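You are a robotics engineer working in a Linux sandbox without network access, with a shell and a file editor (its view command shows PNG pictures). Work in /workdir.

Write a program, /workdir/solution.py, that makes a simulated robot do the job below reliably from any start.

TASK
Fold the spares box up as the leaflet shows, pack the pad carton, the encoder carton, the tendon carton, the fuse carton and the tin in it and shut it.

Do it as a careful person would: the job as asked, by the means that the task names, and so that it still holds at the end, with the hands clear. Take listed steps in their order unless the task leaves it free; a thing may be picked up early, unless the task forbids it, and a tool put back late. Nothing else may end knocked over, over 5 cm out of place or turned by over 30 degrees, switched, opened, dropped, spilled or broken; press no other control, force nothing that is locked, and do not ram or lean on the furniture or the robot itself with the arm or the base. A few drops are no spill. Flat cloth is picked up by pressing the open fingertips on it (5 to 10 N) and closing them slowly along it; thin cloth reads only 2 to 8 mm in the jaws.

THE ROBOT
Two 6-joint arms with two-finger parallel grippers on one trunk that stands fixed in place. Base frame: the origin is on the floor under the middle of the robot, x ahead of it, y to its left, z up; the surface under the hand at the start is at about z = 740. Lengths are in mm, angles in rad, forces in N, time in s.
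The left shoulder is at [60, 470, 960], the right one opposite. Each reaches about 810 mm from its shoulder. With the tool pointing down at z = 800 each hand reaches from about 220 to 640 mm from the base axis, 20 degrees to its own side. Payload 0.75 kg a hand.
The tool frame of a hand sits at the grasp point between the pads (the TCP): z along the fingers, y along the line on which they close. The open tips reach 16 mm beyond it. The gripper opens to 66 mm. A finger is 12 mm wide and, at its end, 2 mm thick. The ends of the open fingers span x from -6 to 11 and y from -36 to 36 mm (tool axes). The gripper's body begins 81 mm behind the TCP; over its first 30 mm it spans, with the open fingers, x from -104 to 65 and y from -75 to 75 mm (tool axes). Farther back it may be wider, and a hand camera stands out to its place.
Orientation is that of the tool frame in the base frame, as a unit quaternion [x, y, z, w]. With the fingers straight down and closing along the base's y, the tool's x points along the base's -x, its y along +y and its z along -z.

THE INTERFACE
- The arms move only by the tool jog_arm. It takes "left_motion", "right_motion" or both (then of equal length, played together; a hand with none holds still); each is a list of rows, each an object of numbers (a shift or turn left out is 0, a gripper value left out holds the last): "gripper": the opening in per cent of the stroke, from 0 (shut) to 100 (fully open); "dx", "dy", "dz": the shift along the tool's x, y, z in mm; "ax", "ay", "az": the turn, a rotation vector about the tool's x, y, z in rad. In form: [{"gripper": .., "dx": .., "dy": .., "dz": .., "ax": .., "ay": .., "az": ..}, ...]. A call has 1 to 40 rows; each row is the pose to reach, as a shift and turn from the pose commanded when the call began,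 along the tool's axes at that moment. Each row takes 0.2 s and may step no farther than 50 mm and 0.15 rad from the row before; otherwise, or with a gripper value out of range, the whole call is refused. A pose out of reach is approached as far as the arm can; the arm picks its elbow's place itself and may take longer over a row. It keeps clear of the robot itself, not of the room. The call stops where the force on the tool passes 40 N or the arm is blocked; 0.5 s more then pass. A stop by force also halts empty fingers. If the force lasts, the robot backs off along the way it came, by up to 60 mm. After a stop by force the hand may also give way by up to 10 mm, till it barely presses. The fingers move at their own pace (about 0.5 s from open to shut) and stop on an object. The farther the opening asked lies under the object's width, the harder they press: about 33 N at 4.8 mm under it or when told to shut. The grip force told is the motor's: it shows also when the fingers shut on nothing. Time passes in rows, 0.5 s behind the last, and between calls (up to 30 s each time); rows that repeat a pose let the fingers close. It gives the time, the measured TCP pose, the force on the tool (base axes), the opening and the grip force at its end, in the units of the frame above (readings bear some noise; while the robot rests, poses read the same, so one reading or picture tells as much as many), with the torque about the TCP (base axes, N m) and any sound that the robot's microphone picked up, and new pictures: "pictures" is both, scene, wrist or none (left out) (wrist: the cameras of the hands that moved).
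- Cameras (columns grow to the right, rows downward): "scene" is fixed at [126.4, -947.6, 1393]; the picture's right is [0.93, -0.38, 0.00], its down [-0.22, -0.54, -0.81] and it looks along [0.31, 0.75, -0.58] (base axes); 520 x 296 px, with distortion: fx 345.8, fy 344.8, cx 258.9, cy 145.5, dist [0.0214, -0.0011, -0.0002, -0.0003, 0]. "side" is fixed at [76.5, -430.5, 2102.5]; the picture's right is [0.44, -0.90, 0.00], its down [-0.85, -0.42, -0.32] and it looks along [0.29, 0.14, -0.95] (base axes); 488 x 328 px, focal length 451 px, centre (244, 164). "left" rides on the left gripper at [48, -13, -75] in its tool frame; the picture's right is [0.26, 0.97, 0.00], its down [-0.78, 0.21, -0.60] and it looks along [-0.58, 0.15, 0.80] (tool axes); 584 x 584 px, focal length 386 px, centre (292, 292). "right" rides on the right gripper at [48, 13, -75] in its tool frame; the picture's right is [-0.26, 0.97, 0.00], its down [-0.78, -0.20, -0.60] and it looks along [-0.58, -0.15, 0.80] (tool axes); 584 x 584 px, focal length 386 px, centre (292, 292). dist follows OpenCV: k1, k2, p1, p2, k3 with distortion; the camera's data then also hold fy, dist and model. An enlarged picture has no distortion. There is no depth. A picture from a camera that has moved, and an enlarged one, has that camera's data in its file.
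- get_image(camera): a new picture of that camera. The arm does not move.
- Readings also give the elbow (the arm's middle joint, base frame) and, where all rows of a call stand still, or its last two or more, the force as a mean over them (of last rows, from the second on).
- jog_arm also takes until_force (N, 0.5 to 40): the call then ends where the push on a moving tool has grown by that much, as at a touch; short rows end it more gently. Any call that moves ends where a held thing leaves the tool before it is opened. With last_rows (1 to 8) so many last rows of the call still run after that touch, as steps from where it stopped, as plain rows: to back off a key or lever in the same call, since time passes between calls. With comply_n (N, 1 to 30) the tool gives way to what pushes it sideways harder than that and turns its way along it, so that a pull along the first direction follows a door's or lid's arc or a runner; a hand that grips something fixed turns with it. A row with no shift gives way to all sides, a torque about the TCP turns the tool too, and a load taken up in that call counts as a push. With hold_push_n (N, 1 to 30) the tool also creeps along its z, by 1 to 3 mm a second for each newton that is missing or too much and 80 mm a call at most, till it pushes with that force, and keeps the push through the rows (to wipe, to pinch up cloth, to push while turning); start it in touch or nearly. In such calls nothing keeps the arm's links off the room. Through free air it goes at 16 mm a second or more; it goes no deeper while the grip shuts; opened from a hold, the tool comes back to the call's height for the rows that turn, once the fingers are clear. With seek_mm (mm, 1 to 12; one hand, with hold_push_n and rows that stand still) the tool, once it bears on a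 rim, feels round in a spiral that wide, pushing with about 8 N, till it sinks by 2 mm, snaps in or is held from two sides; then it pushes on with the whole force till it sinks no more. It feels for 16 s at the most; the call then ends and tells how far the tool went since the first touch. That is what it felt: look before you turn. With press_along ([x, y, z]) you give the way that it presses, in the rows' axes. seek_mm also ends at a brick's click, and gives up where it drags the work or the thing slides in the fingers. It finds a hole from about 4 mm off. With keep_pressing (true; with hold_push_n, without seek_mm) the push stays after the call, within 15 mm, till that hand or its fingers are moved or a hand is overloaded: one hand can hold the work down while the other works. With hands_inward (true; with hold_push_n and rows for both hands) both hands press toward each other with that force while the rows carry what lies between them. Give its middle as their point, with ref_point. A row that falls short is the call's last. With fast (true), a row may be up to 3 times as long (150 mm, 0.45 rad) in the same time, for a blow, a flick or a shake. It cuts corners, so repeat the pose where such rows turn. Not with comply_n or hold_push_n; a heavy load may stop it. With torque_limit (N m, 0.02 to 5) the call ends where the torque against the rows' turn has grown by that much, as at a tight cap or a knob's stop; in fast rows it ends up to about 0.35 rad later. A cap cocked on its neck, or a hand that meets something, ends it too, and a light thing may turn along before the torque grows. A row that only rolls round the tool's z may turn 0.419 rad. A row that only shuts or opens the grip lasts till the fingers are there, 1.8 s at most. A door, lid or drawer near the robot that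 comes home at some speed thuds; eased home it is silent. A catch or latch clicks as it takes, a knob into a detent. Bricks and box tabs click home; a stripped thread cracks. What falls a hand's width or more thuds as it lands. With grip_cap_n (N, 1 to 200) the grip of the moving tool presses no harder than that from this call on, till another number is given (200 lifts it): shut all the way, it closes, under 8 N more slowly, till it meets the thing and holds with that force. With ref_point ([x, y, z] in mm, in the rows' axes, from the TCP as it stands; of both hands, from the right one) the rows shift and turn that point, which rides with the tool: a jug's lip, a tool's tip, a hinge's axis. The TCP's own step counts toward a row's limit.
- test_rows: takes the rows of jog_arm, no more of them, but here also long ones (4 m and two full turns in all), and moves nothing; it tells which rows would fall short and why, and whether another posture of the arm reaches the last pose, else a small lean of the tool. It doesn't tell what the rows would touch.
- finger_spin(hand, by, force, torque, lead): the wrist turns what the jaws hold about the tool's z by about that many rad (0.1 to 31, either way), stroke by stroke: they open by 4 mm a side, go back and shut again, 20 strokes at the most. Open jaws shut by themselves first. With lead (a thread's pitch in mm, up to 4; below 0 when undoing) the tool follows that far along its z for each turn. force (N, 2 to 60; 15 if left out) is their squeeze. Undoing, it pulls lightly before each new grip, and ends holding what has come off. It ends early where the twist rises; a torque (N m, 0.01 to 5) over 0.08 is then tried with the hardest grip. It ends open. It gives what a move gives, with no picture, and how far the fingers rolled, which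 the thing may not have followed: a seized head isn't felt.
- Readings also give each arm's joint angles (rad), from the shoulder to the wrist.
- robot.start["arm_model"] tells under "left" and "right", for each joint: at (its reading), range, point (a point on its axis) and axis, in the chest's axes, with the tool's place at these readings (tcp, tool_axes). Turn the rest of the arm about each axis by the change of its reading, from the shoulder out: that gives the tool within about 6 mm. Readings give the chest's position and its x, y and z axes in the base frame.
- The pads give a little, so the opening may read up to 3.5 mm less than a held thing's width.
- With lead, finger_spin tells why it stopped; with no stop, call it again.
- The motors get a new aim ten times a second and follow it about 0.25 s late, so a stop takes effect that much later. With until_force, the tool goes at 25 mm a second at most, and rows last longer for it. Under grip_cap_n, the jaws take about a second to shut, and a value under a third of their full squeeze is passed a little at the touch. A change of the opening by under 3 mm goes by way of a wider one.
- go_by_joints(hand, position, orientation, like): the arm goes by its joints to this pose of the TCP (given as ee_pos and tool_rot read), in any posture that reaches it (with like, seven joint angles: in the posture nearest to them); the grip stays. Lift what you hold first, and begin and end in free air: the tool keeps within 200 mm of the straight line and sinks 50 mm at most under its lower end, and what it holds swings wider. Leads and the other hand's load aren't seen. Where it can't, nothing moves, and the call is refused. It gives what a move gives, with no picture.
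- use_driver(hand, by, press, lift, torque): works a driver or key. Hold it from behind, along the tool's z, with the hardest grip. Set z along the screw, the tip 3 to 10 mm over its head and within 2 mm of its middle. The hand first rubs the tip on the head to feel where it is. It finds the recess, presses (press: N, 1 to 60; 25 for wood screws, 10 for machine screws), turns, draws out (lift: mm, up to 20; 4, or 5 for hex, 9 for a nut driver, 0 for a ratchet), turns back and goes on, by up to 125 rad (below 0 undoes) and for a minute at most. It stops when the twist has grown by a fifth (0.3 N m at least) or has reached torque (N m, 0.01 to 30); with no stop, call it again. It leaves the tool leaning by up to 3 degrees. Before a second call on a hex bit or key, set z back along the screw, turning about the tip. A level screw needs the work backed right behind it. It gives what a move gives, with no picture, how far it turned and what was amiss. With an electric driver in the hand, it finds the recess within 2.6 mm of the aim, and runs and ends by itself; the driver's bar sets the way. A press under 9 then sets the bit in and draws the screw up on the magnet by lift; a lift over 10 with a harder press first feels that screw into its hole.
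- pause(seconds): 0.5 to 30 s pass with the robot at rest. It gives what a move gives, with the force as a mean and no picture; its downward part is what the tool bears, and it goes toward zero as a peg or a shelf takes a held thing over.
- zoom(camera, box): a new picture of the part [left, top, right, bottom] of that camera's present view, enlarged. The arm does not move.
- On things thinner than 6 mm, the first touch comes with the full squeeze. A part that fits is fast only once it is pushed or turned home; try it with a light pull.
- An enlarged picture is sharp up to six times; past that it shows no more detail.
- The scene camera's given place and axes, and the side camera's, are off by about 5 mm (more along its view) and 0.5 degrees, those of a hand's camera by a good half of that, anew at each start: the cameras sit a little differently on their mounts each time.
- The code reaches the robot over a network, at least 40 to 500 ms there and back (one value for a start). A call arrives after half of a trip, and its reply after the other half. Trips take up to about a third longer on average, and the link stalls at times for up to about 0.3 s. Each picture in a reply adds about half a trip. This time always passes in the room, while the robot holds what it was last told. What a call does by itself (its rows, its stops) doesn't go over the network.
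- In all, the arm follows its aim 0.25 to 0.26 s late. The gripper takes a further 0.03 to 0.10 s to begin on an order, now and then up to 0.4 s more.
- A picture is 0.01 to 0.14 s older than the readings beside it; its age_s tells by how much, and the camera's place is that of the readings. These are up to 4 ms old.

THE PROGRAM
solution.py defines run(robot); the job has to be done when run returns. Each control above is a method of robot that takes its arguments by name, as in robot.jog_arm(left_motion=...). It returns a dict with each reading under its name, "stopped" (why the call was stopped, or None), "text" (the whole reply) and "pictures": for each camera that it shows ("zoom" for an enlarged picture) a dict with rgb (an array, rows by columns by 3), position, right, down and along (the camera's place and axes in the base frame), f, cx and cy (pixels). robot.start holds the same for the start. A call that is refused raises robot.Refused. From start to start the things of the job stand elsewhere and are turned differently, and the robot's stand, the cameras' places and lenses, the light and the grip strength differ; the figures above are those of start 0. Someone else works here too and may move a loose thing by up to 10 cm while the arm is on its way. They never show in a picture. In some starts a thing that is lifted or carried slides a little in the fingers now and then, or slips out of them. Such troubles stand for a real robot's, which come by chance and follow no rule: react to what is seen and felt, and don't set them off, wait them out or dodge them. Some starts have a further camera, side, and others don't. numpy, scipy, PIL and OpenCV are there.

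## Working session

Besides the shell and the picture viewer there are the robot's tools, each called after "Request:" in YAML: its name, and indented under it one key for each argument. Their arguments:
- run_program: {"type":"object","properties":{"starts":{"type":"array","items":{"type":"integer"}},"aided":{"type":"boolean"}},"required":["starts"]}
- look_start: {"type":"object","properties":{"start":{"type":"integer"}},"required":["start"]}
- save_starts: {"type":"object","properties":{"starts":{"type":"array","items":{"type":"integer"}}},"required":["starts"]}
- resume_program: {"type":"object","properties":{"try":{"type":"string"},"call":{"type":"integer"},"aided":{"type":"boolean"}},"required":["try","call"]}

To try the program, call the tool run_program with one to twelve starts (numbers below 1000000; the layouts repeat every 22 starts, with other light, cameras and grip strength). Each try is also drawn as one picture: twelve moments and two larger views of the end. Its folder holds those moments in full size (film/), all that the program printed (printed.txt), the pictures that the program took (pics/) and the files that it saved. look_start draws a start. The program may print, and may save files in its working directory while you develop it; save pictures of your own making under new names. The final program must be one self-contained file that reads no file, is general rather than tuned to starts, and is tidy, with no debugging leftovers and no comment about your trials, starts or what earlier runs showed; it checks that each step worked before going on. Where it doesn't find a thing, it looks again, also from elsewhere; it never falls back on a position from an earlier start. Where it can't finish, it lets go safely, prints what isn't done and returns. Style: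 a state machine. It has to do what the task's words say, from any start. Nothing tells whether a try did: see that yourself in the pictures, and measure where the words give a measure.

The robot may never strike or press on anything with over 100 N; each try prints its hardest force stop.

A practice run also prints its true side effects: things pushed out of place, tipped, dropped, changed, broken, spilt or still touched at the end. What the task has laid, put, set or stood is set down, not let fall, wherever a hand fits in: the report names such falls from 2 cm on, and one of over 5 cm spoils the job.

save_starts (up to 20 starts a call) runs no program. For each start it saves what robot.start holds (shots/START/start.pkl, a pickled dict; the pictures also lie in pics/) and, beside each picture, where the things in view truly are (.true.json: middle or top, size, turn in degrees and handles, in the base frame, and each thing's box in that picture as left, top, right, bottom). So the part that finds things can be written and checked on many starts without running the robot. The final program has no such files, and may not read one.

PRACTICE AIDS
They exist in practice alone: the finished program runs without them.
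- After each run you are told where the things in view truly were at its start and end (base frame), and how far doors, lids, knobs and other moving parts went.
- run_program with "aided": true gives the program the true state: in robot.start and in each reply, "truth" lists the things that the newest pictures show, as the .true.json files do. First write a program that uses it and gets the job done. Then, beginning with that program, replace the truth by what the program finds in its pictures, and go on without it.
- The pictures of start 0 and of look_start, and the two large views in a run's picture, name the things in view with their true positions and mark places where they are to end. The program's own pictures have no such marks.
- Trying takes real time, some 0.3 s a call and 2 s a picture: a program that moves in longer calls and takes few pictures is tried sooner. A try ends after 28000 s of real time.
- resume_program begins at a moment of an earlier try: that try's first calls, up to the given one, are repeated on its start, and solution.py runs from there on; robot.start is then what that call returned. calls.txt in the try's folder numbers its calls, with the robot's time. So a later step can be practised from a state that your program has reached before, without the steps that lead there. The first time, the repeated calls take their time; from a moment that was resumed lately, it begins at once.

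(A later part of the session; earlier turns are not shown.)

```bash
cd /workdir && ls -la . src tools ex 2>/dev/null && wc -l src/*.py
```

```text
.:
total 152
drwxr-xr-x 11 agent agent  4096 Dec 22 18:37 .
drwxr-xr-x 22 root  root   4096 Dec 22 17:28 ..
-rwxr-xr-x  1 agent agent   162 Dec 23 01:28 b
-rwxr-xr-x  1 agent agent   548 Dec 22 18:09 build.py
drwxr-xr-x  2 agent agent  4096 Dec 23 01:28 ex
drwxr-xr-x  4 agent agent  4096 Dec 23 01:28 old
drwxr-xr-x  2 agent agent  4096 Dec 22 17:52 out
drwxr-xr-x  2 agent agent  4096 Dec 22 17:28 pics
drwxr-xr-x 68 agent agent  4096 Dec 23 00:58 runs
drwxr-xr-x 28 agent agent  4096 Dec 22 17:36 shots
-rw-r--r--  1 agent agent 93178 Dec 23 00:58 solution.py
drwxr-xr-x  2 agent agent  4096 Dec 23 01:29 src
drwxr-xr-x  3 agent agent  4096 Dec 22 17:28 start0
drwxr-xr-x  2 agent agent  4096 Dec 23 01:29 tools

ex:
total 12
drwxr-xr-x  2 agent agent 4096 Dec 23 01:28 .
drwxr-xr-x 11 agent agent 4096 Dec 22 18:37 ..
-rw-r--r--  1 agent agent    1 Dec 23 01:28 all.py

src:
total 136
drwxr-xr-x  2 agent agent  4096 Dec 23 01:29 .
drwxr-xr-x 11 agent agent  4096 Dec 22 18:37 ..
-rw-r--r--  1 agent agent  2439 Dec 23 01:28 a_geom.py
-rw-r--r--  1 agent agent 12826 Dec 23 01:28 b_arm.py
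-rw-r--r--  1 agent agent  4543 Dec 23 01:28 c_box.py
-rw-r--r--  1 agent agent 17872 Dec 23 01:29 d_vision.py
-rw-r--r--  1 agent agent  6016 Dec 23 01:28 e_table.py
-rw-r--r--  1 agent agent 12126 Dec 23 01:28 f_rig.py
-rw-r--r--  1 agent agent 27731 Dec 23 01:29 g_moves.py
-rw-r--r--  1 agent agent  9103 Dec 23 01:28 h_carry.py
-rw-r--r--  1 agent agent 10366 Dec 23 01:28 i_job.py
-rw-r--r--  1 agent agent  6892 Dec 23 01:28 z_dev.py

tools:
total 148
drwxr-xr-x  2 agent agent 4096 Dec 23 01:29 .
drwxr-xr-x 11 agent agent 4096 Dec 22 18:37 ..
-rw-r--r--  1 agent agent 1196 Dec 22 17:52 cal.py
-rw-r--r--  1 agent agent 2106 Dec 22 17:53 cal2.py
-rw-r--r--  1 agent agent 3085 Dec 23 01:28 dry.py
-rw-r--r--  1 agent agent  177 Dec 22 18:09 fake.py
-rw-r--r--  1 agent agent 2271 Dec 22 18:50 ffit.py
-rw-r--r--  1 agent agent  861 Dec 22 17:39 geo.py
-rw-r--r--  1 agent agent  794 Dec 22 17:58 id.py
-rw-r--r--  1 agent agent 1275 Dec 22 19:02 kfit.py
-rw-r--r--  1 agent agent 1850 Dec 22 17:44 kin.py
-rw-r--r--  1 agent agent 1178 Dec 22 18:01 lag.py
-rw-r--r--  1 agent agent  300 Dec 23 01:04 lay.py
-rw-r--r--  1 agent agent  683 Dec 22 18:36 lean.py
-rw-r--r--  1 agent agent  227 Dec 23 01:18 lib.py
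-rw-r--r--  1 agent agent 1275 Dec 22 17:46 m2.py
-rw-r--r--  1 agent agent  698 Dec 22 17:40 maps.py
-rw-r--r--  1 agent agent  827 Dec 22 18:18 mos.py
-rw-r--r--  1 agent agent 1393 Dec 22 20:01 ov.py
-rw-r--r--  1 agent agent  886 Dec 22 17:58 plot.py
-rw-r--r--  1 agent agent 1192 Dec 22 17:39 rect.py
-rw-r--r--  1 agent agent  777 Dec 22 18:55 rl.py
-rw-r--r--  1 agent agent  601 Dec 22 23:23 say.py
-rw-r--r--  1 agent agent 1313 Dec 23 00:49 side.py
-rwxr-xr-x  1 agent agent  161 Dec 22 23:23 sl.sh
-rw-r--r--  1 agent agent 1052 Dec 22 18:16 stiff.py
-rw-r--r--  1 agent agent  767 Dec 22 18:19 stiff2.py
-rw-r--r--  1 agent agent  193 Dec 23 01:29 sub.py
-rw-r--r--  1 agent agent  879 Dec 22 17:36 summ.py
-rw-r--r--  1 agent agent  449 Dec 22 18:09 t1.py
-rw-r--r--  1 agent agent 1614 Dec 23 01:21 t_find.py
-rw-r--r--  1 agent agent 1172 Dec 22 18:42 tipchk.py
-rw-r--r--  1 agent agent 1066 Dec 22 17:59 tips.py
-rw-r--r--  1 agent agent  564 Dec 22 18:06 tv.py
-rw-r--r--  1 agent agent  287 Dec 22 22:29 txt.py
-rw-r--r--  1 agent agent 4806 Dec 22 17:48 vis0.py
    97 src/a_geom.py
   250 src/b_arm.py
    96 src/c_box.py
   339 src/d_vision.py
   105 src/e_table.py
   238 src/f_rig.py
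   510 src/g_moves.py
   172 src/h_carry.py
   257 src/i_job.py
    99 src/z_dev.py
  2163 total
```

```bash
cd /workdir && cat src/a_geom.py src/b_arm.py
```

```text
"""Folds the spares box as its leaflet shows, packs the four cartons and the tin, and shuts it.

Lengths are in mm. A pose is a 4 x 4 matrix; a hand's pose is that of the point midway between
its fingertips. The box frame lies on the table under the middle of the box's floor, with y
toward the front wall and z up.
"""
import collections
import contextlib
import copy
import itertools
import re

import cv2
import numpy as np
from scipy.ndimage import distance_transform_edt, map_coordinates
from scipy.spatial.transform import Rotation

X, Y, Z = np.eye(3)
TABLE = 740.0


# ---------------------------------------------------------------- geometry

def vec(*values):
    return np.array(values, float)


def unit(v):
    return v / np.linalg.norm(v, axis=-1, keepdims=True)


def sind(degrees):
    return np.sin(np.radians(degrees))


def cosd(degrees):
    return np.cos(np.radians(degrees))


def wrap(angle):
    return (angle + np.pi) % (2 * np.pi) - np.pi


def rot(rotvec):
    return cv2.Rodrigues(np.asarray(rotvec, float))[0]


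def rotvec(matrix):
    return Rotation.from_matrix(matrix).as_rotvec()


def pose(position=(0, 0, 0), axes=np.eye(3)):
    out = np.eye(4)
    out[:3, :3], out[:3, 3] = axes, position
    return out


def on_table(place, height=0.0):
    """The pose of a thing that lies at (x, y, yaw)."""
    return pose((place[0], place[1], TABLE + height), rot(Z * place[2]))


def turn(axis, angle, point=(0, 0, 0)):
    """The rigid motion that turns by `angle` (rad) about `axis` through `point`."""
    axes = rot(axis * angle)
    return pose(point - axes @ point, axes)


def hand_pose(position, along, across):
    """A pose with the fingers pointing `along` and closing, as nearly as may be, `across`."""
    z = unit(along)
    y = unit(across - z * (across @ z))
    return pose(position, np.column_stack([np.cross(y, z), y, z]))


def carry(frame, points):
    return np.asarray(points, float) @ frame[:3, :3].T + frame[:3, 3]


def shifted(frame, shift):
    return pose(shift) @ frame


def blend(a, b, share):
    spin = rotvec(a[:3, :3].T @ b[:3, :3])
    return pose(a[:3, 3] + share * (b[:3, 3] - a[:3, 3]), a[:3, :3] @ rot(share * spin))


def apart(a, b):
    """The distance (mm) and the angle (rad) between two poses."""
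    return np.linalg.norm(a[:3, 3] - b[:3, 3]), np.linalg.norm(rotvec(a[:3, :3].T @ b[:3, :3]))


class Trouble(Exception):
    """A step did not go as it should."""


# ---------------------------------------------------------------- the arms

TIP = pose((3.6, 0, 16))                                   # the fingertips' middle, seen from the TCP
STROKE = 66.0                                              # the fingers' widest opening
JOINTS = [0, 1, 3, 4, 5, 6]                                # the readings that are real joints
PLAY = vec(3.0, 15.0, 9.5, 3.0, 4.5, 2.5) * 1e-3           # half of each joint's dead band, rad
SAG = vec(0, 2.3, 1.7, 0, 0, 0) * 1e-3                     # rad per N m of the arm's weight
STIFFNESS = vec(75, 220, 170, 60, 100, 10)                 # N m per rad
JOINT_STEP = vec(0.10, 0.08, 0.11, 0.13, 0.13, 0.25)       # rad per row in free travel
FORWARD = np.column_stack([-Z, Y, X])                      # the tool's axes with a straight wrist


class Arm:
    """One arm's kinematics, and what it was last told.

    Joint vectors are true angles: the motors' readings plus `zero`, which is found from pictures.
    """

    def __init__(self, start, name):
        model = start["arm_model"][name]
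        points = np.array(model["point"]) + start["chest position"]
        self.name = name
        self.sign = model["axis"][0][2]
        self.limits = np.array(model["range"])[JOINTS]
        self.shoulder = points[1]
        upper = points[3] - points[1]
        self.upper = np.linalg.norm(upper)
        self.fore = np.linalg.norm(points[5] - points[3])
        self.hand = np.linalg.norm(np.add(model["tcp"], start["chest position"]) - points[5])
        heading = rot(Z * self.sign * model["at"][0]) @ X
        self.crank = np.arctan2(upper @ heading, upper[2]) - model["at"][1]
        self.zero = np.zeros(6)
        self.bias = np.zeros(6)         # lag that sag and dead band leave unexplained
        self.drive = np.zeros(6)        # the side of its dead band on which each joint is driven
        self.effort = np.zeros(6)       # how far each joint is commanded beyond its goal, to push
        self.told = None                # the TCP pose that the robot takes as commanded
        self.opening = STROKE
        self.busy = False               # whether it holds the box while the other hand works
        self.load = None                # points of the thing that it carries, in the hand's frame
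        self.read(start)
        self.goal = self.joints

    def read(self, reply):
        self.tcp = pose(reply[self.name + "_ee_pos"],
                        Rotation.from_quat(reply[self.name + "_tool_rot"]).as_matrix())
        self.motors = np.array(reply[self.name + "_joint angles"])[JOINTS]
        self.width = reply[self.name + "_grip_width"]
        for _ in range(2):              # the pose is read more finely than the angles
            tip, axes, points = self.chain(self.motors)
            wanted = self.tcp @ TIP
            jacobian = np.vstack([np.cross(axes, tip[:3, 3] - points).T / 0.1, axes.T / 0.001])
            miss = np.r_[(wanted - tip)[:3, 3] / 0.1, rotvec(wanted[:3, :3] @ tip[:3, :3].T) / 0.001]
            self.motors += np.linalg.solve(jacobian.T @ jacobian + np.eye(6) / 0.001 ** 2, jacobian.T @ miss)

    @property
    def joints(self):
        return self.motors + self.zero

    @property
    def pose(self):
        return self.fk(self.joints)

    @property
    def aimed(self):
        return self.fk(self.goal)

    def chain(self, q):
        """The hand's pose, and each joint's axis and a point on it."""
        base = rot(Z * self.sign * q[0])
        elbow = self.shoulder + base @ rot(Y * (q[1] + self.crank)) @ Z * self.upper
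        fore = base @ rot(Y * (q[1] + q[2] - np.pi / 2))
        wrist = elbow + fore[:, 0] * self.fore
        bent = fore @ rot(X * self.sign * q[3]) @ rot(Y * q[4])
        tip = pose(wrist + bent[:, 0] * self.hand, bent @ rot(X * self.sign * q[5]) @ FORWARD) @ TIP
        axes = np.array([Z * self.sign, base[:, 1], base[:, 1], fore[:, 0] * self.sign,
                         bent[:, 1], bent[:, 0] * self.sign])
        return tip, axes, np.array([self.shoulder, self.shoulder, elbow, wrist, wrist, wrist])

    def fk(self, q):
        return self.chain(q)[0]

    def ik(self, tip, margin=0.03):
        """The joints for a hand pose, elbow up and wrist bent down; None where it is out of reach."""
        reach = carry(tip, -TIP[:3, 3] - Z * self.hand) - self.shoulder
        span = np.linalg.norm(reach)
        if not 150 < span < self.upper + self.fore - 4:
            return None
        heading = np.arctan2(reach[1], reach[0])
        lift = np.arccos((self.upper ** 2 + span ** 2 - self.fore ** 2) / (2 * self.upper * span))
        bend = np.arccos((span ** 2 - self.upper ** 2 - self.fore ** 2) / (2 * self.upper * self.fore))
        q1 = np.arccos(reach[2] / span) - lift - self.crank
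        q2 = bend + self.crank
        m = (rot(Z * heading) @ rot(Y * (q1 + q2 - np.pi / 2))).T @ tip[:3, :3] @ FORWARD.T
        q = vec(self.sign * heading, q1, q2, self.sign * np.arctan2(m[1, 0], -m[2, 0]),
                np.arccos(np.clip(m[0, 0], -1, 1)), self.sign * np.arctan2(m[0, 1], m[0, 2]))
        motors = q - self.zero
        inside = (motors > self.limits[:, 0] + margin).all() and (motors < self.limits[:, 1] - margin).all()
        return q if inside and q[4] > 0.2 else None

    def solve(self, tip):
        q = self.ik(tip, margin=0.0)
        if q is None:
            raise Trouble(f"the {self.name} hand can't reach {np.round(tip[:3, 3])}")
        return q

    def sag(self, q):
        """How far the arm's weight turns each joint from its command."""
        tip, axes, points = self.chain(q)
        shoulder, elbow, wrist = points[1:4]
        outer = 0.73 * (0.3 * elbow + 0.7 * wrist) + 0.72 * (0.55 * wrist + 0.45 * tip[:3, 3])
        inner = 0.8 * (0.28 * shoulder + 0.72 * elbow)
        lever = np.cross(axes[1], Z) * 9.81e-3
        return SAG * vec(0, (inner + outer - 2.25 * shoulder) @ lever, (outer - 1.45 * elbow) @ lever, 0, 0, 0)

    def command(self, q):
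        """The TCP pose to command so that the joints come to rest at q."""
        drive = np.clip(self.drive + self.effort / PLAY * 6, -1, 1)
        return self.fk(q - self.zero - self.sag(q) - self.bias + PLAY * drive + self.effort) @ pose(-TIP[:3, 3])

    def pushing(self, q, force, point=None):
        """The effort with which the hand, at the joints q, exerts the force at the point or its tips."""
        tip, axes, pivots = self.chain(q)
        return np.cross(axes, (tip[:3, 3] if point is None else point) - pivots) @ force * 1e-3 / STIFFNESS

    def strain(self, poses):
        """How awkward it is to pass through these poses; infinite if it can't be done."""
        joints = []
        for tip in poses:
            joints.append(self.ik(tip, margin=0.1))
            if joints[-1] is None or np.abs(joints[-1] - joints[-2:][0]).max() > 2:
                return np.inf
        q = np.array(joints)
        span = np.abs(self.upper + self.fore * np.exp(1j * (q[:, 2] - self.crank)))
        return np.max((np.maximum(span - 520, 0) / 35) ** 2 + (np.maximum(330 - span, 0) / 50) ** 2
                      + (np.maximum(0.5 - q[:, 4], 0) / 0.2) ** 2 + (q[:, 5] / 2.4) ** 6)

    def line(self, poses, speed, spin):
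        """Joint vectors, one a row, that lead from the last goal straight through the poses."""
        out, here, q = [], self.aimed, self.goal
        for there in poses:
            length, angle = apart(here, there)
            count = max(1, int(np.ceil(max(length / speed, angle / spin) * 5 - 1e-6)))
            for i in range(1, count + 1):
                following = self.solve(blend(here, there, i / count))
                if np.abs(following - q).max() > 1.0:
                    raise Trouble(f"the {self.name} wrist would have to flip")
                out += self.sweep(q, following)
                q = following
            here = there
        return out

    @staticmethod
    def sweep(start, end):
        """Joint vectors, one a row, that lead evenly from start to end."""
        count = max(1, int(np.ceil(np.abs((end - start) / JOINT_STEP).max())))
        return list(start + np.outer(np.arange(1, count + 1) / count, end - start))


class Hands:
    """Moves the arms, making up for their joints' sag and dead band."""

    def __init__(self, robot):
        self.robot = robot
        self.left, self.right = Arm(robot.start, "left"), Arm(robot.start, "right")
        self.clicks = 0

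    def call(self, control, **arguments):
        try:
            reply = getattr(self.robot, control)(**arguments)
        except self.robot.Refused as refusal:
            raise Trouble(f"{control} was refused: {refusal}") from None
        for arm in (self.left, self.right):
            if arm.name + "_ee_pos" in reply:
                arm.read(reply)
        self.clicks += sum(line.count("click") for line in reply["text"].splitlines() if line.startswith("heard"))
        return reply

    def anchor(self, arm):
        """Makes the commanded pose known, by commanding the pose that the arm is in."""
        arm.goal, arm.drive, arm.effort = arm.joints, np.zeros(6), np.zeros(6)
        arm.told = arm.command(arm.goal)
        try:
            if self.call("go_by_joints", hand=arm.name, position=arm.told[:3, 3].tolist(),
                         orientation=Rotation.from_matrix(arm.told[:3, :3]).as_quat().tolist())["stopped"]:
                arm.told = arm.tcp
        except Trouble:
            arm.told = arm.tcp

    def play(self, arm, track, free=True, **options):
        """Plays (joints, opening, effort), one a row; `free` tells that the hand touches nothing."""
        if arm.told is None:
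            self.anchor(arm)
        pending, last = [], arm.joints if free else arm.goal
        for q, opening, arm.effort in track:
            arm.drive = np.clip(arm.drive + (q - last) / 0.002, -1, 1)
            pending.append((arm.command(q), opening))
            last = q
        arm.goal, arm.opening, _ = track[-1]
        while pending:
            rows, here = [], arm.told
            for there, opening in pending:
                parts = int(np.divide(apart(here, there), (48, 0.145)).max()) + 1
                rows += [(blend(here, there, k / parts), opening) for k in range(1, parts + 1)]
                here = there
            origin, arm.told, pending = np.linalg.inv(arm.told), rows[:40][-1][0], rows[40:]
            motion = [self.row(origin @ there, opening) for there, opening in rows[:40]]
            reply = self.call("jog_arm", **{arm.name + "_motion": motion}, **options)
            fault = reply["stopped"] or "out of reach" * ("out of reach" in reply["text"])
            if "held thing" in fault and arm.load is None:          # card slides between the fingers as it folds
                row = re.search(r"row (\d+)", fault)
                pending = rows[(int(row[1]) if row else len(motion)) - 1:]
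                planned = arm.goal, arm.drive, arm.effort
                self.anchor(arm)
                arm.goal, arm.drive, arm.effort = planned
            elif fault:
                arm.told, arm.goal = None, arm.joints
                raise Trouble(fault)

    @staticmethod
    def row(step, opening):
        values = [*step[:3, 3], *rotvec(step[:3, :3]), np.clip(100 * opening / STROKE, 0, 100)]
        return dict(zip(("dx", "dy", "dz", "ax", "ay", "az", "gripper"), map(float, values)))

    def move(self, arm, poses, opening=None, speed=120.0, spin=0.6, free=True, **options):
        """Leads a hand straight through the poses, at `speed` mm and `spin` rad a second at most."""
        opening = arm.opening if opening is None else opening
        self.play(arm, [(q, opening, np.zeros(6)) for q in arm.line(poses, speed, spin)], free, **options)

    def follow(self, arm, steps, **options):
        """Leads a hand, in touch with its work, through (pose, opening[, force[, point]]), one a row."""
        track = []
        for there, opening, *push in steps:
            q = arm.solve(there)
            track.append((q, opening, arm.pushing(q, *push) if push else np.zeros(6)))
        self.play(arm, track, False, **options)

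    def settle(self, arm, within=1.5):
        """In free air, corrects the hand until it is that near its goal."""
        for _ in range(3):
            miss = arm.joints - arm.goal
            if apart(arm.pose, arm.aimed)[0] < within and np.abs(miss).max() < 0.012:
                break
            arm.bias += 0.5 * np.clip(miss, -0.012, 0.012) * (np.abs(arm.drive) > 0.9)
            self.play(arm, [(arm.goal, arm.opening, arm.effort)])

    def grip(self, arm, opening, **options):
        self.play(arm, [(arm.goal, opening, arm.effort)] * 2, False, **options)

    def lift(self, arm, height, **options):
        self.move(arm, [shifted(arm.aimed, Z * height)], **options)
```

```bash
cd /workdir && cat src/c_box.py src/d_vision.py
```

```text
# ---------------------------------------------------------------- the box's shape

CARD = 2.5                      # thickness


def both_halves(half):
    return half + [(-x, y) for x, y in half[::-1]]


def make_panels():
    """name: (parent, a point of the crease, the way out from it, outline), as the blank lies flat."""
    panels = {
        "floor": (None, (0, 0), Y, both_halves([(81.4, 86.6), (81.4, -86.7)])),
        "front": ("floor", (0, 86.6), Y, both_halves([(83, 137.6), (83, 86.6)])),
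        "rim": ("front", (0, 137.6), Y, both_halves([(78.8, 144.4), (78.8, 137.6)])),
        "inner": ("rim", (0, 144.4), Y, both_halves([(27, 193.5), (28.5, 196.6), (61.5, 196.6), (63, 193.5),
                                                     (76, 193.5), (78.8, 144.4)])),
        "back": ("floor", (0, -86.7), -Y, both_halves([(81.5, -86.7), (81.5, -137.5)])),
        "lid": ("back", (0, -137.5), -Y, both_halves([(77.5, -137.5), (77.5, -301.3)])),
        "flap": ("lid", (0, -301.3), -Y, both_halves([(72.3, -301.3), (60.5, -344.3)])),
    }
    side = [(81.4, 84.1), (132.5, 84.1), (132.5, -84.1), (81.4, -84.1)]
    ear = [(84.8, 142.4), (120.8, 142.4), (130.8, 122.7), (130.8, 83.2), (84.8, 83.2)]
    wing = [(77.5, -144.3), (86, -146.3), (94, -151.5), (103, -161), (111.5, -174.5), (120.2, -191.7),
            (120.2, -278), (77.5, -294.3)]
    for s in (1, -1):
        panels["side", s] = ("floor", (81.4 * s, 0), X * s, [(x * s, y) for x, y in side])
        for e in (1, -1):
            panels["ear", s, e] = (("side", s), (0, 83.2 * e), Y * e, [(x * s, y * e) for x, y in ear])
        panels["wing", s] = ("lid", (76.4 * s, 0), X * s, [(x * s, y) for x, y in wing])
    return {name: (parent, vec(*point, CARD / 2), way, np.array([(x, y, CARD / 2) for x, y in outline]))
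            for name, (parent, point, way, outline) in panels.items()}


PANELS = make_panels()
CREASES = list(PANELS)[1:]
SIDES = [("side", -1), ("side", 1)]
WINGS = [("wing", -1), ("wing", 1)]
EARS = [("ear", 1, -1), ("ear", -1, -1), ("ear", 1, 1), ("ear", -1, 1)]


def edge_samples(step=4.0):
    """Points along all the panels' outlines, the outward direction at each, and its panel's number."""
    points, outward, panels = [], [], []
    for number, (_, _, _, outline) in enumerate(PANELS.values()):
        for a, b in zip(outline, np.roll(outline, -1, axis=0)):
            length = np.linalg.norm(b - a)
            normal = np.cross(b - a, Z) / length
            for s in np.linspace(2.5, length - 2.5, max(2, int(length / step))) if length >= 8 else ():
                points.append(a + (b - a) * s / length)
                outward.append(normal * np.sign(normal @ (a - outline.mean(axis=0))))
                panels.append(number)
    return np.array(points), np.array(outward), np.array(panels)


def surface_samples(step=18):
    """Points spread over all the panels, and each one's panel's number."""
    points, panels = list(EDGES[0][::2]), list(EDGES[2][::2])
    for number, (_, _, _, outline) in enumerate(PANELS.values()):
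        low, high = outline.min(axis=0) + step, outline.max(axis=0) - step / 2
        for x, y in itertools.product(np.arange(low[0], high[0], step), np.arange(low[1], high[1], step)):
            points.append((x, y, CARD / 2))
            panels.append(number)
    return np.array(points), np.array(panels)


def lineage(name):
    """The creases between a panel and the floor."""
    return [] if name == "floor" else [name] + lineage(PANELS[name][0])


EDGES = edge_samples()
SURFACE = surface_samples()
CARRIES = np.array([[crease in lineage(name) for name in PANELS] for crease in CREASES])
HINGES = {name: np.cross(PANELS[name][2], Z) for name in CREASES}


def folded(angles, floor=np.eye(4)):
    """Where each panel is carried when the creases are at these angles (degrees; flat if left out)."""
    frames = {"floor": floor}
    for name in CREASES:
        parent, point = PANELS[name][:2]
        frames[name] = frames[parent] @ turn(HINGES[name], np.radians(angles.get(name, 0.0)), point)
    return frames


def breadth(name):
    """How far a panel reaches from its crease, tabs aside."""
    _, point, way, outline = PANELS[name]
    return ((outline - point) @ way).max() - 3.1 * (name == "inner")


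def crease_frame(name, station=0.0):
    """A frame on the table under a crease of the flat blank, with y pointing out from it."""
    _, point, way, _ = PANELS[name]
    return pose(point * (1, 1, 0) + np.abs(HINGES[name]) * station, np.column_stack([HINGES[name], way, Z]))
# ---------------------------------------------------------------- pictures

class View:
    """A picture with its camera.

    Colours are logarithms, taken against the table's own: `red` is log(red / green), `yellow` is
    log(green / blue). Card is told from the table by being a little redder.
    """

    def __init__(self, picture, arm=None):
        self.picture, self.arm = picture, arm
        self.camera = arm.name if arm else "scene"
        axes = Rotation.from_matrix(np.column_stack([picture[k] for k in ("right", "down", "along")]))
        self.given = self.frame = pose(picture["position"], axes.as_matrix())
        if arm:
            self.motors = arm.motors.copy()
            self.mount = np.linalg.inv(arm.fk(arm.motors)) @ self.given
        log = np.log(cv2.GaussianBlur(picture["rgb"].astype(np.float32), (0, 0), 0.8) + 4)
        self.tones = np.dstack([log[..., 0] - log[..., 1], log[..., 1] - log[..., 2], log.max(axis=2)])

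    def tones_at(self, grid, wanted=True):
        """The colours at the wanted points of a grid, as far as they are in view and well lit."""
        tones = self.plan(self.tones, grid)
        return tones[wanted & (tones[..., 2] > np.log(70))]

    def balance(self, samples):
        """Takes the table's colour from samples that are, for a good part, of the table."""
        samples = samples[samples[:, 1] > np.percentile(samples[:, 1], 70) - 0.15]
        tone = np.median(samples[np.abs(samples[:, 0] - np.percentile(samples[:, 0], 20)) < 0.03], axis=0)
        self.red, self.yellow, self.light = np.moveaxis(self.tones - tone, 2, 0)
        red, yellow, light = self.red, self.yellow, self.light
        self.card = (red > 0.05) & (red < 0.22) & (yellow > -0.06) & (yellow < 0.35) & (light > -1.2)
        self.bare = (np.abs(red) < 0.036) & (yellow > -0.09) & (yellow < 0.2) & (light > -0.65)
        self.white = (red > -0.16) & (red < 0.01) & (yellow > -0.35) & (yellow < -0.12) & (light > -0.5)

    @property
    def eye(self):
        return self.frame[:3, 3]

    def project(self, points):
        p = self.picture
        local = (points - self.eye) @ self.frame[:3, :3]
        xy = local[..., :2] / np.maximum(local[..., 2:], 1.0)
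        if "dist" in p:
            square = np.minimum((xy ** 2).sum(axis=-1, keepdims=True), 2.0)
            xy = xy * (1 + p["dist"][0] * square + p["dist"][1] * square ** 2)
        return xy * (p["f"], p.get("fy", p["f"])) + (p["cx"], p["cy"])

    def gradient(self, points, normals):
        """How far each point's image moves along its normal as the point moves in space."""
        at = self.project(points)
        return np.column_stack([((self.project(points + 0.1 * axis) - at) * normals).sum(axis=1) / 0.1
                                for axis in np.eye(3)])

    @staticmethod
    def sample(image, pixels, outside=np.nan):
        return map_coordinates(image, [pixels[..., 1] - 0.5, pixels[..., 0] - 0.5], order=1, cval=outside)

    def plan(self, image, grid):
        """The image's values at a grid of points; zero outside the picture."""
        pixels = np.clip(self.project(grid) - 0.5, -9, 9999).astype(np.float32)
        pixels[(grid - self.eye) @ self.frame[:3, 2] < 20] = -9
        return cv2.remap(image.astype(np.float32), pixels, None, cv2.INTER_LINEAR)

    def shadow(self, solids, origin, size, step):
        """A mask of the grid cells on the table that convex solids hide from this camera."""
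        mask = np.zeros(size, np.uint8)
        for points in solids:
            stretch = (self.eye[2] - origin[2]) / np.maximum(self.eye[2] - points[:, 2:], 25)
            cells = (self.eye + (points - self.eye) * stretch - origin)[:, 1::-1] / step
            cv2.fillConvexPoly(mask, cv2.convexHull(np.rint(cells * 8).astype(np.int32)), 1, shift=3)
        return mask

    def paint(self, polygons):
        """A mask of the pixels that the polygons cover."""
        mask = np.zeros(self.tones.shape[:2], np.uint8)
        for polygon in polygons:
            depth = (polygon - self.eye) @ self.frame[:3, 2] - 15
            kept = []
            for a, b, da, db in zip(polygon, np.roll(polygon, -1, axis=0), depth, np.roll(depth, -1)):
                kept += [a] * int(da > 0) + [a + (b - a) * da / (da - db + 1e-9)] * int(da * db < 0)
            if len(kept) > 2:
                cv2.fillPoly(mask, [np.rint((self.project(np.array(kept)) - 0.5) * 8).astype(np.int32)], 1, shift=3)
        return mask

    def steps(self, pixels, normals, reach):
        """Along each normal, the offset (px) at which card gives way to what lies behind; nan if none."""
        offsets = np.arange(-reach - 4, reach + 4.01, 0.5)
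        beside = normals[:, None, None, ::-1] * (-1, 1) * vec(-2, 0, 2)[:, None]
        grid = pixels[:, None, None] + normals[:, None, None] * offsets[:, None, None] + beside
        red = self.sample(self.red, grid).mean(axis=2)
        light = self.sample(self.light, grid, -9.0).min(axis=2)
        inner, outer = red[:, :-16], red[:, 16:]
        drop = red[:, 5:-11] - red[:, 11:-5]
        offsets = offsets[8:-8]
        fits = ((inner - outer > 0.035) & (inner > 0.04) & (inner < 0.22) & (outer > -0.18) & (outer < 0.06)
                & (light[:, :-16] > -1.3) & (light[:, 16:] > -0.85))
        score = np.where(fits, np.minimum(drop, 0.1 + 0.1 * drop), 0) * np.exp(-0.25 * (offsets / reach) ** 2)
        rows, best = np.arange(len(pixels)), np.clip(np.nan_to_num(score).argmax(axis=1), 1, len(offsets) - 2)
        before, peak, after = (drop[rows, best + k] for k in (-1, 0, 1))
        fine = np.clip(0.25 * (before - after) / np.minimum(before - 2 * peak + after, -1e-6), -0.5, 0.5)
        return np.where(score[rows, best] > 0.02, offsets[best] + fine, np.nan)


def level_grid(centre, half, step, height=TABLE):
    """Points on a level plane, rows along x and columns along y."""
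    x, y = (c + step * np.arange(-n, n + 1) for c, n in zip(centre, np.rint(np.multiply(half, (1, 1)) / step)))
    return np.dstack([*np.meshgrid(x, y, indexing="ij"), np.full((len(x), len(y)), height)])


def kernel(size):
    return cv2.getStructuringElement(cv2.MORPH_ELLIPSE, (size, size))


class Matcher:
    """Slides a shape over the table and sums, in each view, the evidence that it covers."""

    def __init__(self, evidence, centre, radius, reach, step, height=TABLE):
        """`evidence` pairs views with images that are 1 on the thing and -1 on what it would hide."""
        self.step, self.count = step, int(np.ceil(reach / step))
        cells = int(np.ceil(radius / step))
        grid = level_grid(centre, (cells + self.count) * step, step, height)
        self.origin, self.size = grid[self.count, self.count], (2 * cells + 1,) * 2
        self.places = level_grid(centre, self.count * step, step)[..., :2]
        self.maps = [(view, view.plan(image, grid)) for view, image in evidence]

    def scores(self, solids, rim=0):
        """For each place, the area (mm²) that speaks for the solids; `rim` cells round them should be free."""
        total = np.zeros(self.places.shape[:2])
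        for view, evidence in self.maps:
            mask = view.shadow(solids, self.origin, self.size, self.step)
            wider = cv2.dilate(mask, kernel(2 * rim + 1))
            column, row, columns, rows = cv2.boundingRect(wider)
            if rows:
                template = (1.5 * mask - 0.5 * wider)[row:row + rows, column:column + columns].astype(np.float32)
                window = evidence[row:row + rows + 2 * self.count, column:column + columns + 2 * self.count]
                total += cv2.matchTemplate(window, template, cv2.TM_CCORR)
        return total * self.step ** 2

    def best(self, scores):
        return scores.max(), self.places[np.unravel_index(scores.argmax(), scores.shape)]


# ---------------------------------------------------------------- tracking the box

SHAKE = vec(0.3, 0.3, 0.3, 0.001, 0.001, 0.001)        # by how much a single picture's camera may be off


class Tracker:
    """A Kalman filter on the box's place and creases, the joints' zeros and the cameras' mounts."""

    PLACE = slice(0, 3)
    ANGLES = slice(3, 17)
    BOX = slice(0, 17)
    ZERO = {"left": slice(17, 23), "right": slice(23, 29)}
    MOUNT = {"left": slice(29, 35), "right": slice(35, 41), "scene": slice(41, 47)}
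    RIG = slice(17, 47)
    SHAKE = slice(47, 53)

    def __init__(self):
        self.x = np.zeros(53)
        self.cov = np.diag(np.r_[[20, 20, 0.1], [1e-3] * 14, [0.015, 0.005, 0.008, 0.05, 0.05, 0.07] * 2,
                                 [4, 4, 4, 0.005, 0.005, 0.005] * 2, [6, 6, 6, 0.008, 0.008, 0.008], SHAKE] ** 2)

    @property
    def place(self):
        return self.x[self.PLACE].copy()

    @property
    def box(self):
        return on_table(self.place)

    @property
    def angles(self):
        return dict(zip(CREASES, np.degrees(self.x[self.ANGLES])))

    @property
    def spread(self):
        return np.sqrt(np.diag(self.cov))

    def reset(self, index, values, spread):
        """Forgets what is known of some entries, and puts a guess in its place."""
        self.x[index] = values
        self.cov[index, :] = self.cov[:, index] = 0
        index = np.atleast_1d(np.arange(len(self.x))[index])
        self.cov[index, index] = np.square(spread)

    def expect(self, crease, degrees, spread):
        self.reset(3 + CREASES.index(crease), np.radians(degrees), np.radians(spread))

    def loosen(self, distance, degrees=1.0):
        """Allows for the box having slid about that far, and its raised panels having given that much."""
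        self.reset(self.PLACE, self.place, np.maximum(self.spread[self.PLACE], (distance, distance, distance / 220)))
        for (crease, angle), spread in zip(self.angles.items(), np.degrees(self.spread[self.ANGLES])):
            self.expect(crease, angle, max(spread, degrees if angle > 5 and crease != "rim" else degrees / 8))

    def fix_rig(self):
        """Takes the joints' zeros and the cameras' mounts as known from now on."""
        self.reset(self.RIG, self.x[self.RIG], self.spread[self.RIG] / 100)

    def aim(self, view):
        """Sets the view's camera where the filter has it."""
        mount = self.x[self.MOUNT[view.camera]] + self.x[self.SHAKE]
        nominal = view.arm.fk(view.motors + self.x[self.ZERO[view.camera]]) @ view.mount if view.arm else view.given
        view.frame = nominal @ pose(mount[:3], rot(mount[3:]))

    def solids(self):
        return [carry(frame, PANELS[name][3]) for name, frame in folded(self.angles, self.box).items()]

    def search(self, views):
        """Moves the box and its doubtful creases, within their spread, to where they cover card best."""
        guess, spread = self.x.copy(), self.spread
        evidence = [(view, view.card * 1.0 - view.bare) for view in views]
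        doubtful = [2] + [i for i in range(3, 17) if spread[i] > np.radians(2.5)]
        reach = 2.5 * spread[:2].max()
        for attempt in range(3):
            step = np.clip(reach / 12, 2.5, 5)
            matcher = Matcher(evidence, self.x[:2], 400, reach, step)
            unlikely = 30 * (((matcher.places - guess[:2]) / spread[:2]) ** 2).sum(axis=2)
            before = self.x.copy()
            for i in doubtful:
                pitch = step / 200 if i == 2 else np.radians(1.5 if CREASES[i - 3] in ("back", "lid") else 3)
                values = np.arange(0, min(2.5 * spread[i], np.pi), pitch)
                values = guess[i] + np.r_[values, -values[1:]]
                if i > 2:
                    values = values[(values > -0.1) & (values < 2.3)]
                elif attempt:
                    values = self.x[2] + pitch * np.arange(-3, 4)
                trials = []
                for self.x[i] in values:
                    score, place = matcher.best(matcher.scores(self.solids()) - unlikely)
                    trials.append((score - 30 * ((self.x[i] - guess[i]) / spread[i]) ** 2, self.x[i], *place))
                _, self.x[i], *place = max(trials)
            self.x[:2] = place
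            if np.abs(self.x - before)[:2].max() < 4 and np.abs(self.x - before)[2:17].max() < 0.05:
                break
            reach = min(reach, 20)

    def jacobian(self, view, points, normals, panels):
        """How each point's image moves along its normal with each entry of the filter."""
        grad = view.gradient(points, normals)
        out = np.zeros((len(points), len(self.x)))

        def about(axis, point):
            return np.cross(points - point, grad) @ axis

        out[:, :2], out[:, 2] = grad[:, :2], about(Z, self.box[:3, 3])
        frames = folded(self.angles, self.box)
        for i, crease in enumerate(CREASES):
            frame = frames[crease]
            out[:, 3 + i] = CARRIES[i][panels] * about(frame[:3, :3] @ HINGES[crease], carry(frame, PANELS[crease][1]))
        axes = view.frame[:3, :3]
        camera = -np.hstack([grad @ axes, np.cross(points - view.eye, grad) @ axes])
        out[:, self.MOUNT[view.camera]] = out[:, self.SHAKE] = camera
        if view.arm:
            _, axes, pivots = view.arm.chain(view.motors + self.x[self.ZERO[view.camera]])
            out[:, self.ZERO[view.camera]] = -np.column_stack([about(a, p) for a, p in zip(axes, pivots)])
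        return out

    def outline(self, view):
        """Points of the box's silhouette: on the flat blank, their panels, their pixels and normals."""
        frames = folded(self.angles, self.box)
        mask = view.paint([carry(frames[name], panel[3] + Z * face * CARD / 2)
                           for name, panel in PANELS.items() for face in (-1, 1)])
        flat, outward, panels = EDGES
        points, pixels = self.placed(flat, panels), view.project(self.placed(flat, panels))

        def image_of(direction):
            return view.project(self.placed(flat + direction, panels)) - pixels

        normals = unit(image_of(np.cross(outward, Z))[:, ::-1] * (-1, 1) + 1e-9)
        normals *= np.sign((image_of(outward) * normals).sum(axis=1))[:, None]
        flat = flat + np.outer(np.sign((image_of(Z) * normals).sum(axis=1)), Z) * CARD / 2
        pixels = view.project(self.placed(flat, panels))
        free = np.all([view.sample(mask, pixels + normals * gap, 1) == 0 for gap in (2.5, 4, 6)], axis=0)
        free &= (points - view.eye) @ view.frame[:3, 2] > 25
        return flat[free], panels[free], pixels[free], normals[free]

    def placed(self, flat, panels):
        frames = np.array(list(folded(self.angles, self.box).values()))[panels]
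        return np.einsum("nij,nj->ni", frames[:, :3, :3], flat) + frames[:, :3, 3]

    def promise(self, view):
        """The information that a picture from this place would add; the fingers hide its lower half."""
        self.aim(view)
        flat, panels, pixels, normals = self.outline(view)
        rows = self.jacobian(view, self.placed(flat, panels), normals, panels)[pixels[:, 1] < view.picture["cy"]]
        return rows.T @ rows / 4

    def fit(self, views, search=True):
        """Fits the filter to the silhouettes in the views; gives the number of edge points that match."""
        self.reset(self.SHAKE, 0, SHAKE)
        prior, information = self.x.copy(), np.linalg.inv(self.cov)
        for view in views:
            self.aim(view)
        if search:
            self.search(views)
        reaches = []
        for view in views:
            flat, panels, _, normals = self.outline(view)
            jacobian = self.jacobian(view, self.placed(flat, panels), normals, panels)
            spread = np.sqrt(((jacobian @ self.cov) * jacobian).sum(axis=1))
            reaches.append(min(2.5 * np.percentile(np.r_[spread, 1], 80), (12 if view.arm else 5) if search else 50))
        for shrink in (1, 0.7, 0.4, 0) if search else (1, 1, 0.7, 0.5, 0.35, 0.2, 0.1, 0.05, 0):
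            matches = []
            for view, reach in zip(views, reaches):
                self.aim(view)
                reach = np.ceil(max(reach * shrink, 3))
                flat, panels, pixels, normals = self.outline(view)
                offsets = view.steps(pixels, normals, reach)
                good = np.isfinite(offsets)
                matches.append((view, reach, flat[good], panels[good], normals[good],
                                (pixels + normals * offsets[:, None])[good]))
            for narrowing in (3, 5, 8):
                total, pull, matched = information.copy(), information @ (self.x - prior), 0
                for view, reach, flat, panels, normals, seen in matches:
                    self.aim(view)
                    points = self.placed(flat, panels)
                    miss = ((view.project(points) - seen) * normals).sum(axis=1)
                    jacobian = self.jacobian(view, points, normals, panels)
                    weight = 0.4 / (max(0.6, reach / narrowing) ** 2 + miss ** 2)
                    total += jacobian.T @ (jacobian * weight[:, None])
                    pull += jacobian.T @ (weight * miss)
                    matched += (np.abs(miss) < 1.5).sum()
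                self.x -= np.linalg.solve(total, pull)
        self.cov = np.linalg.inv(total)
        self.x[self.SHAKE] = 0
        for view in views:
            self.aim(view)
        return matched

    def mismatch(self, view):
        """The area (mm²) in which the view shows table under the model, or card close round it."""
        grid = level_grid(self.x[:2], 420, 3)
        mask = view.shadow(self.solids(), grid[0, 0], grid.shape[:2], 3)
        slack = kernel(3 if view.arm else 5)
        around = (cv2.dilate(mask, kernel(31)) > cv2.dilate(mask, slack)) & (grid[..., 0] < 590)
        wrong = around * (view.plan(view.card, grid) > 0.5) | cv2.erode(mask, slack) * (view.plan(view.bare, grid) > 0.5)
        return 9 * int(cv2.morphologyEx(wrong, cv2.MORPH_OPEN, np.ones((2, 2), np.uint8)).sum())
```

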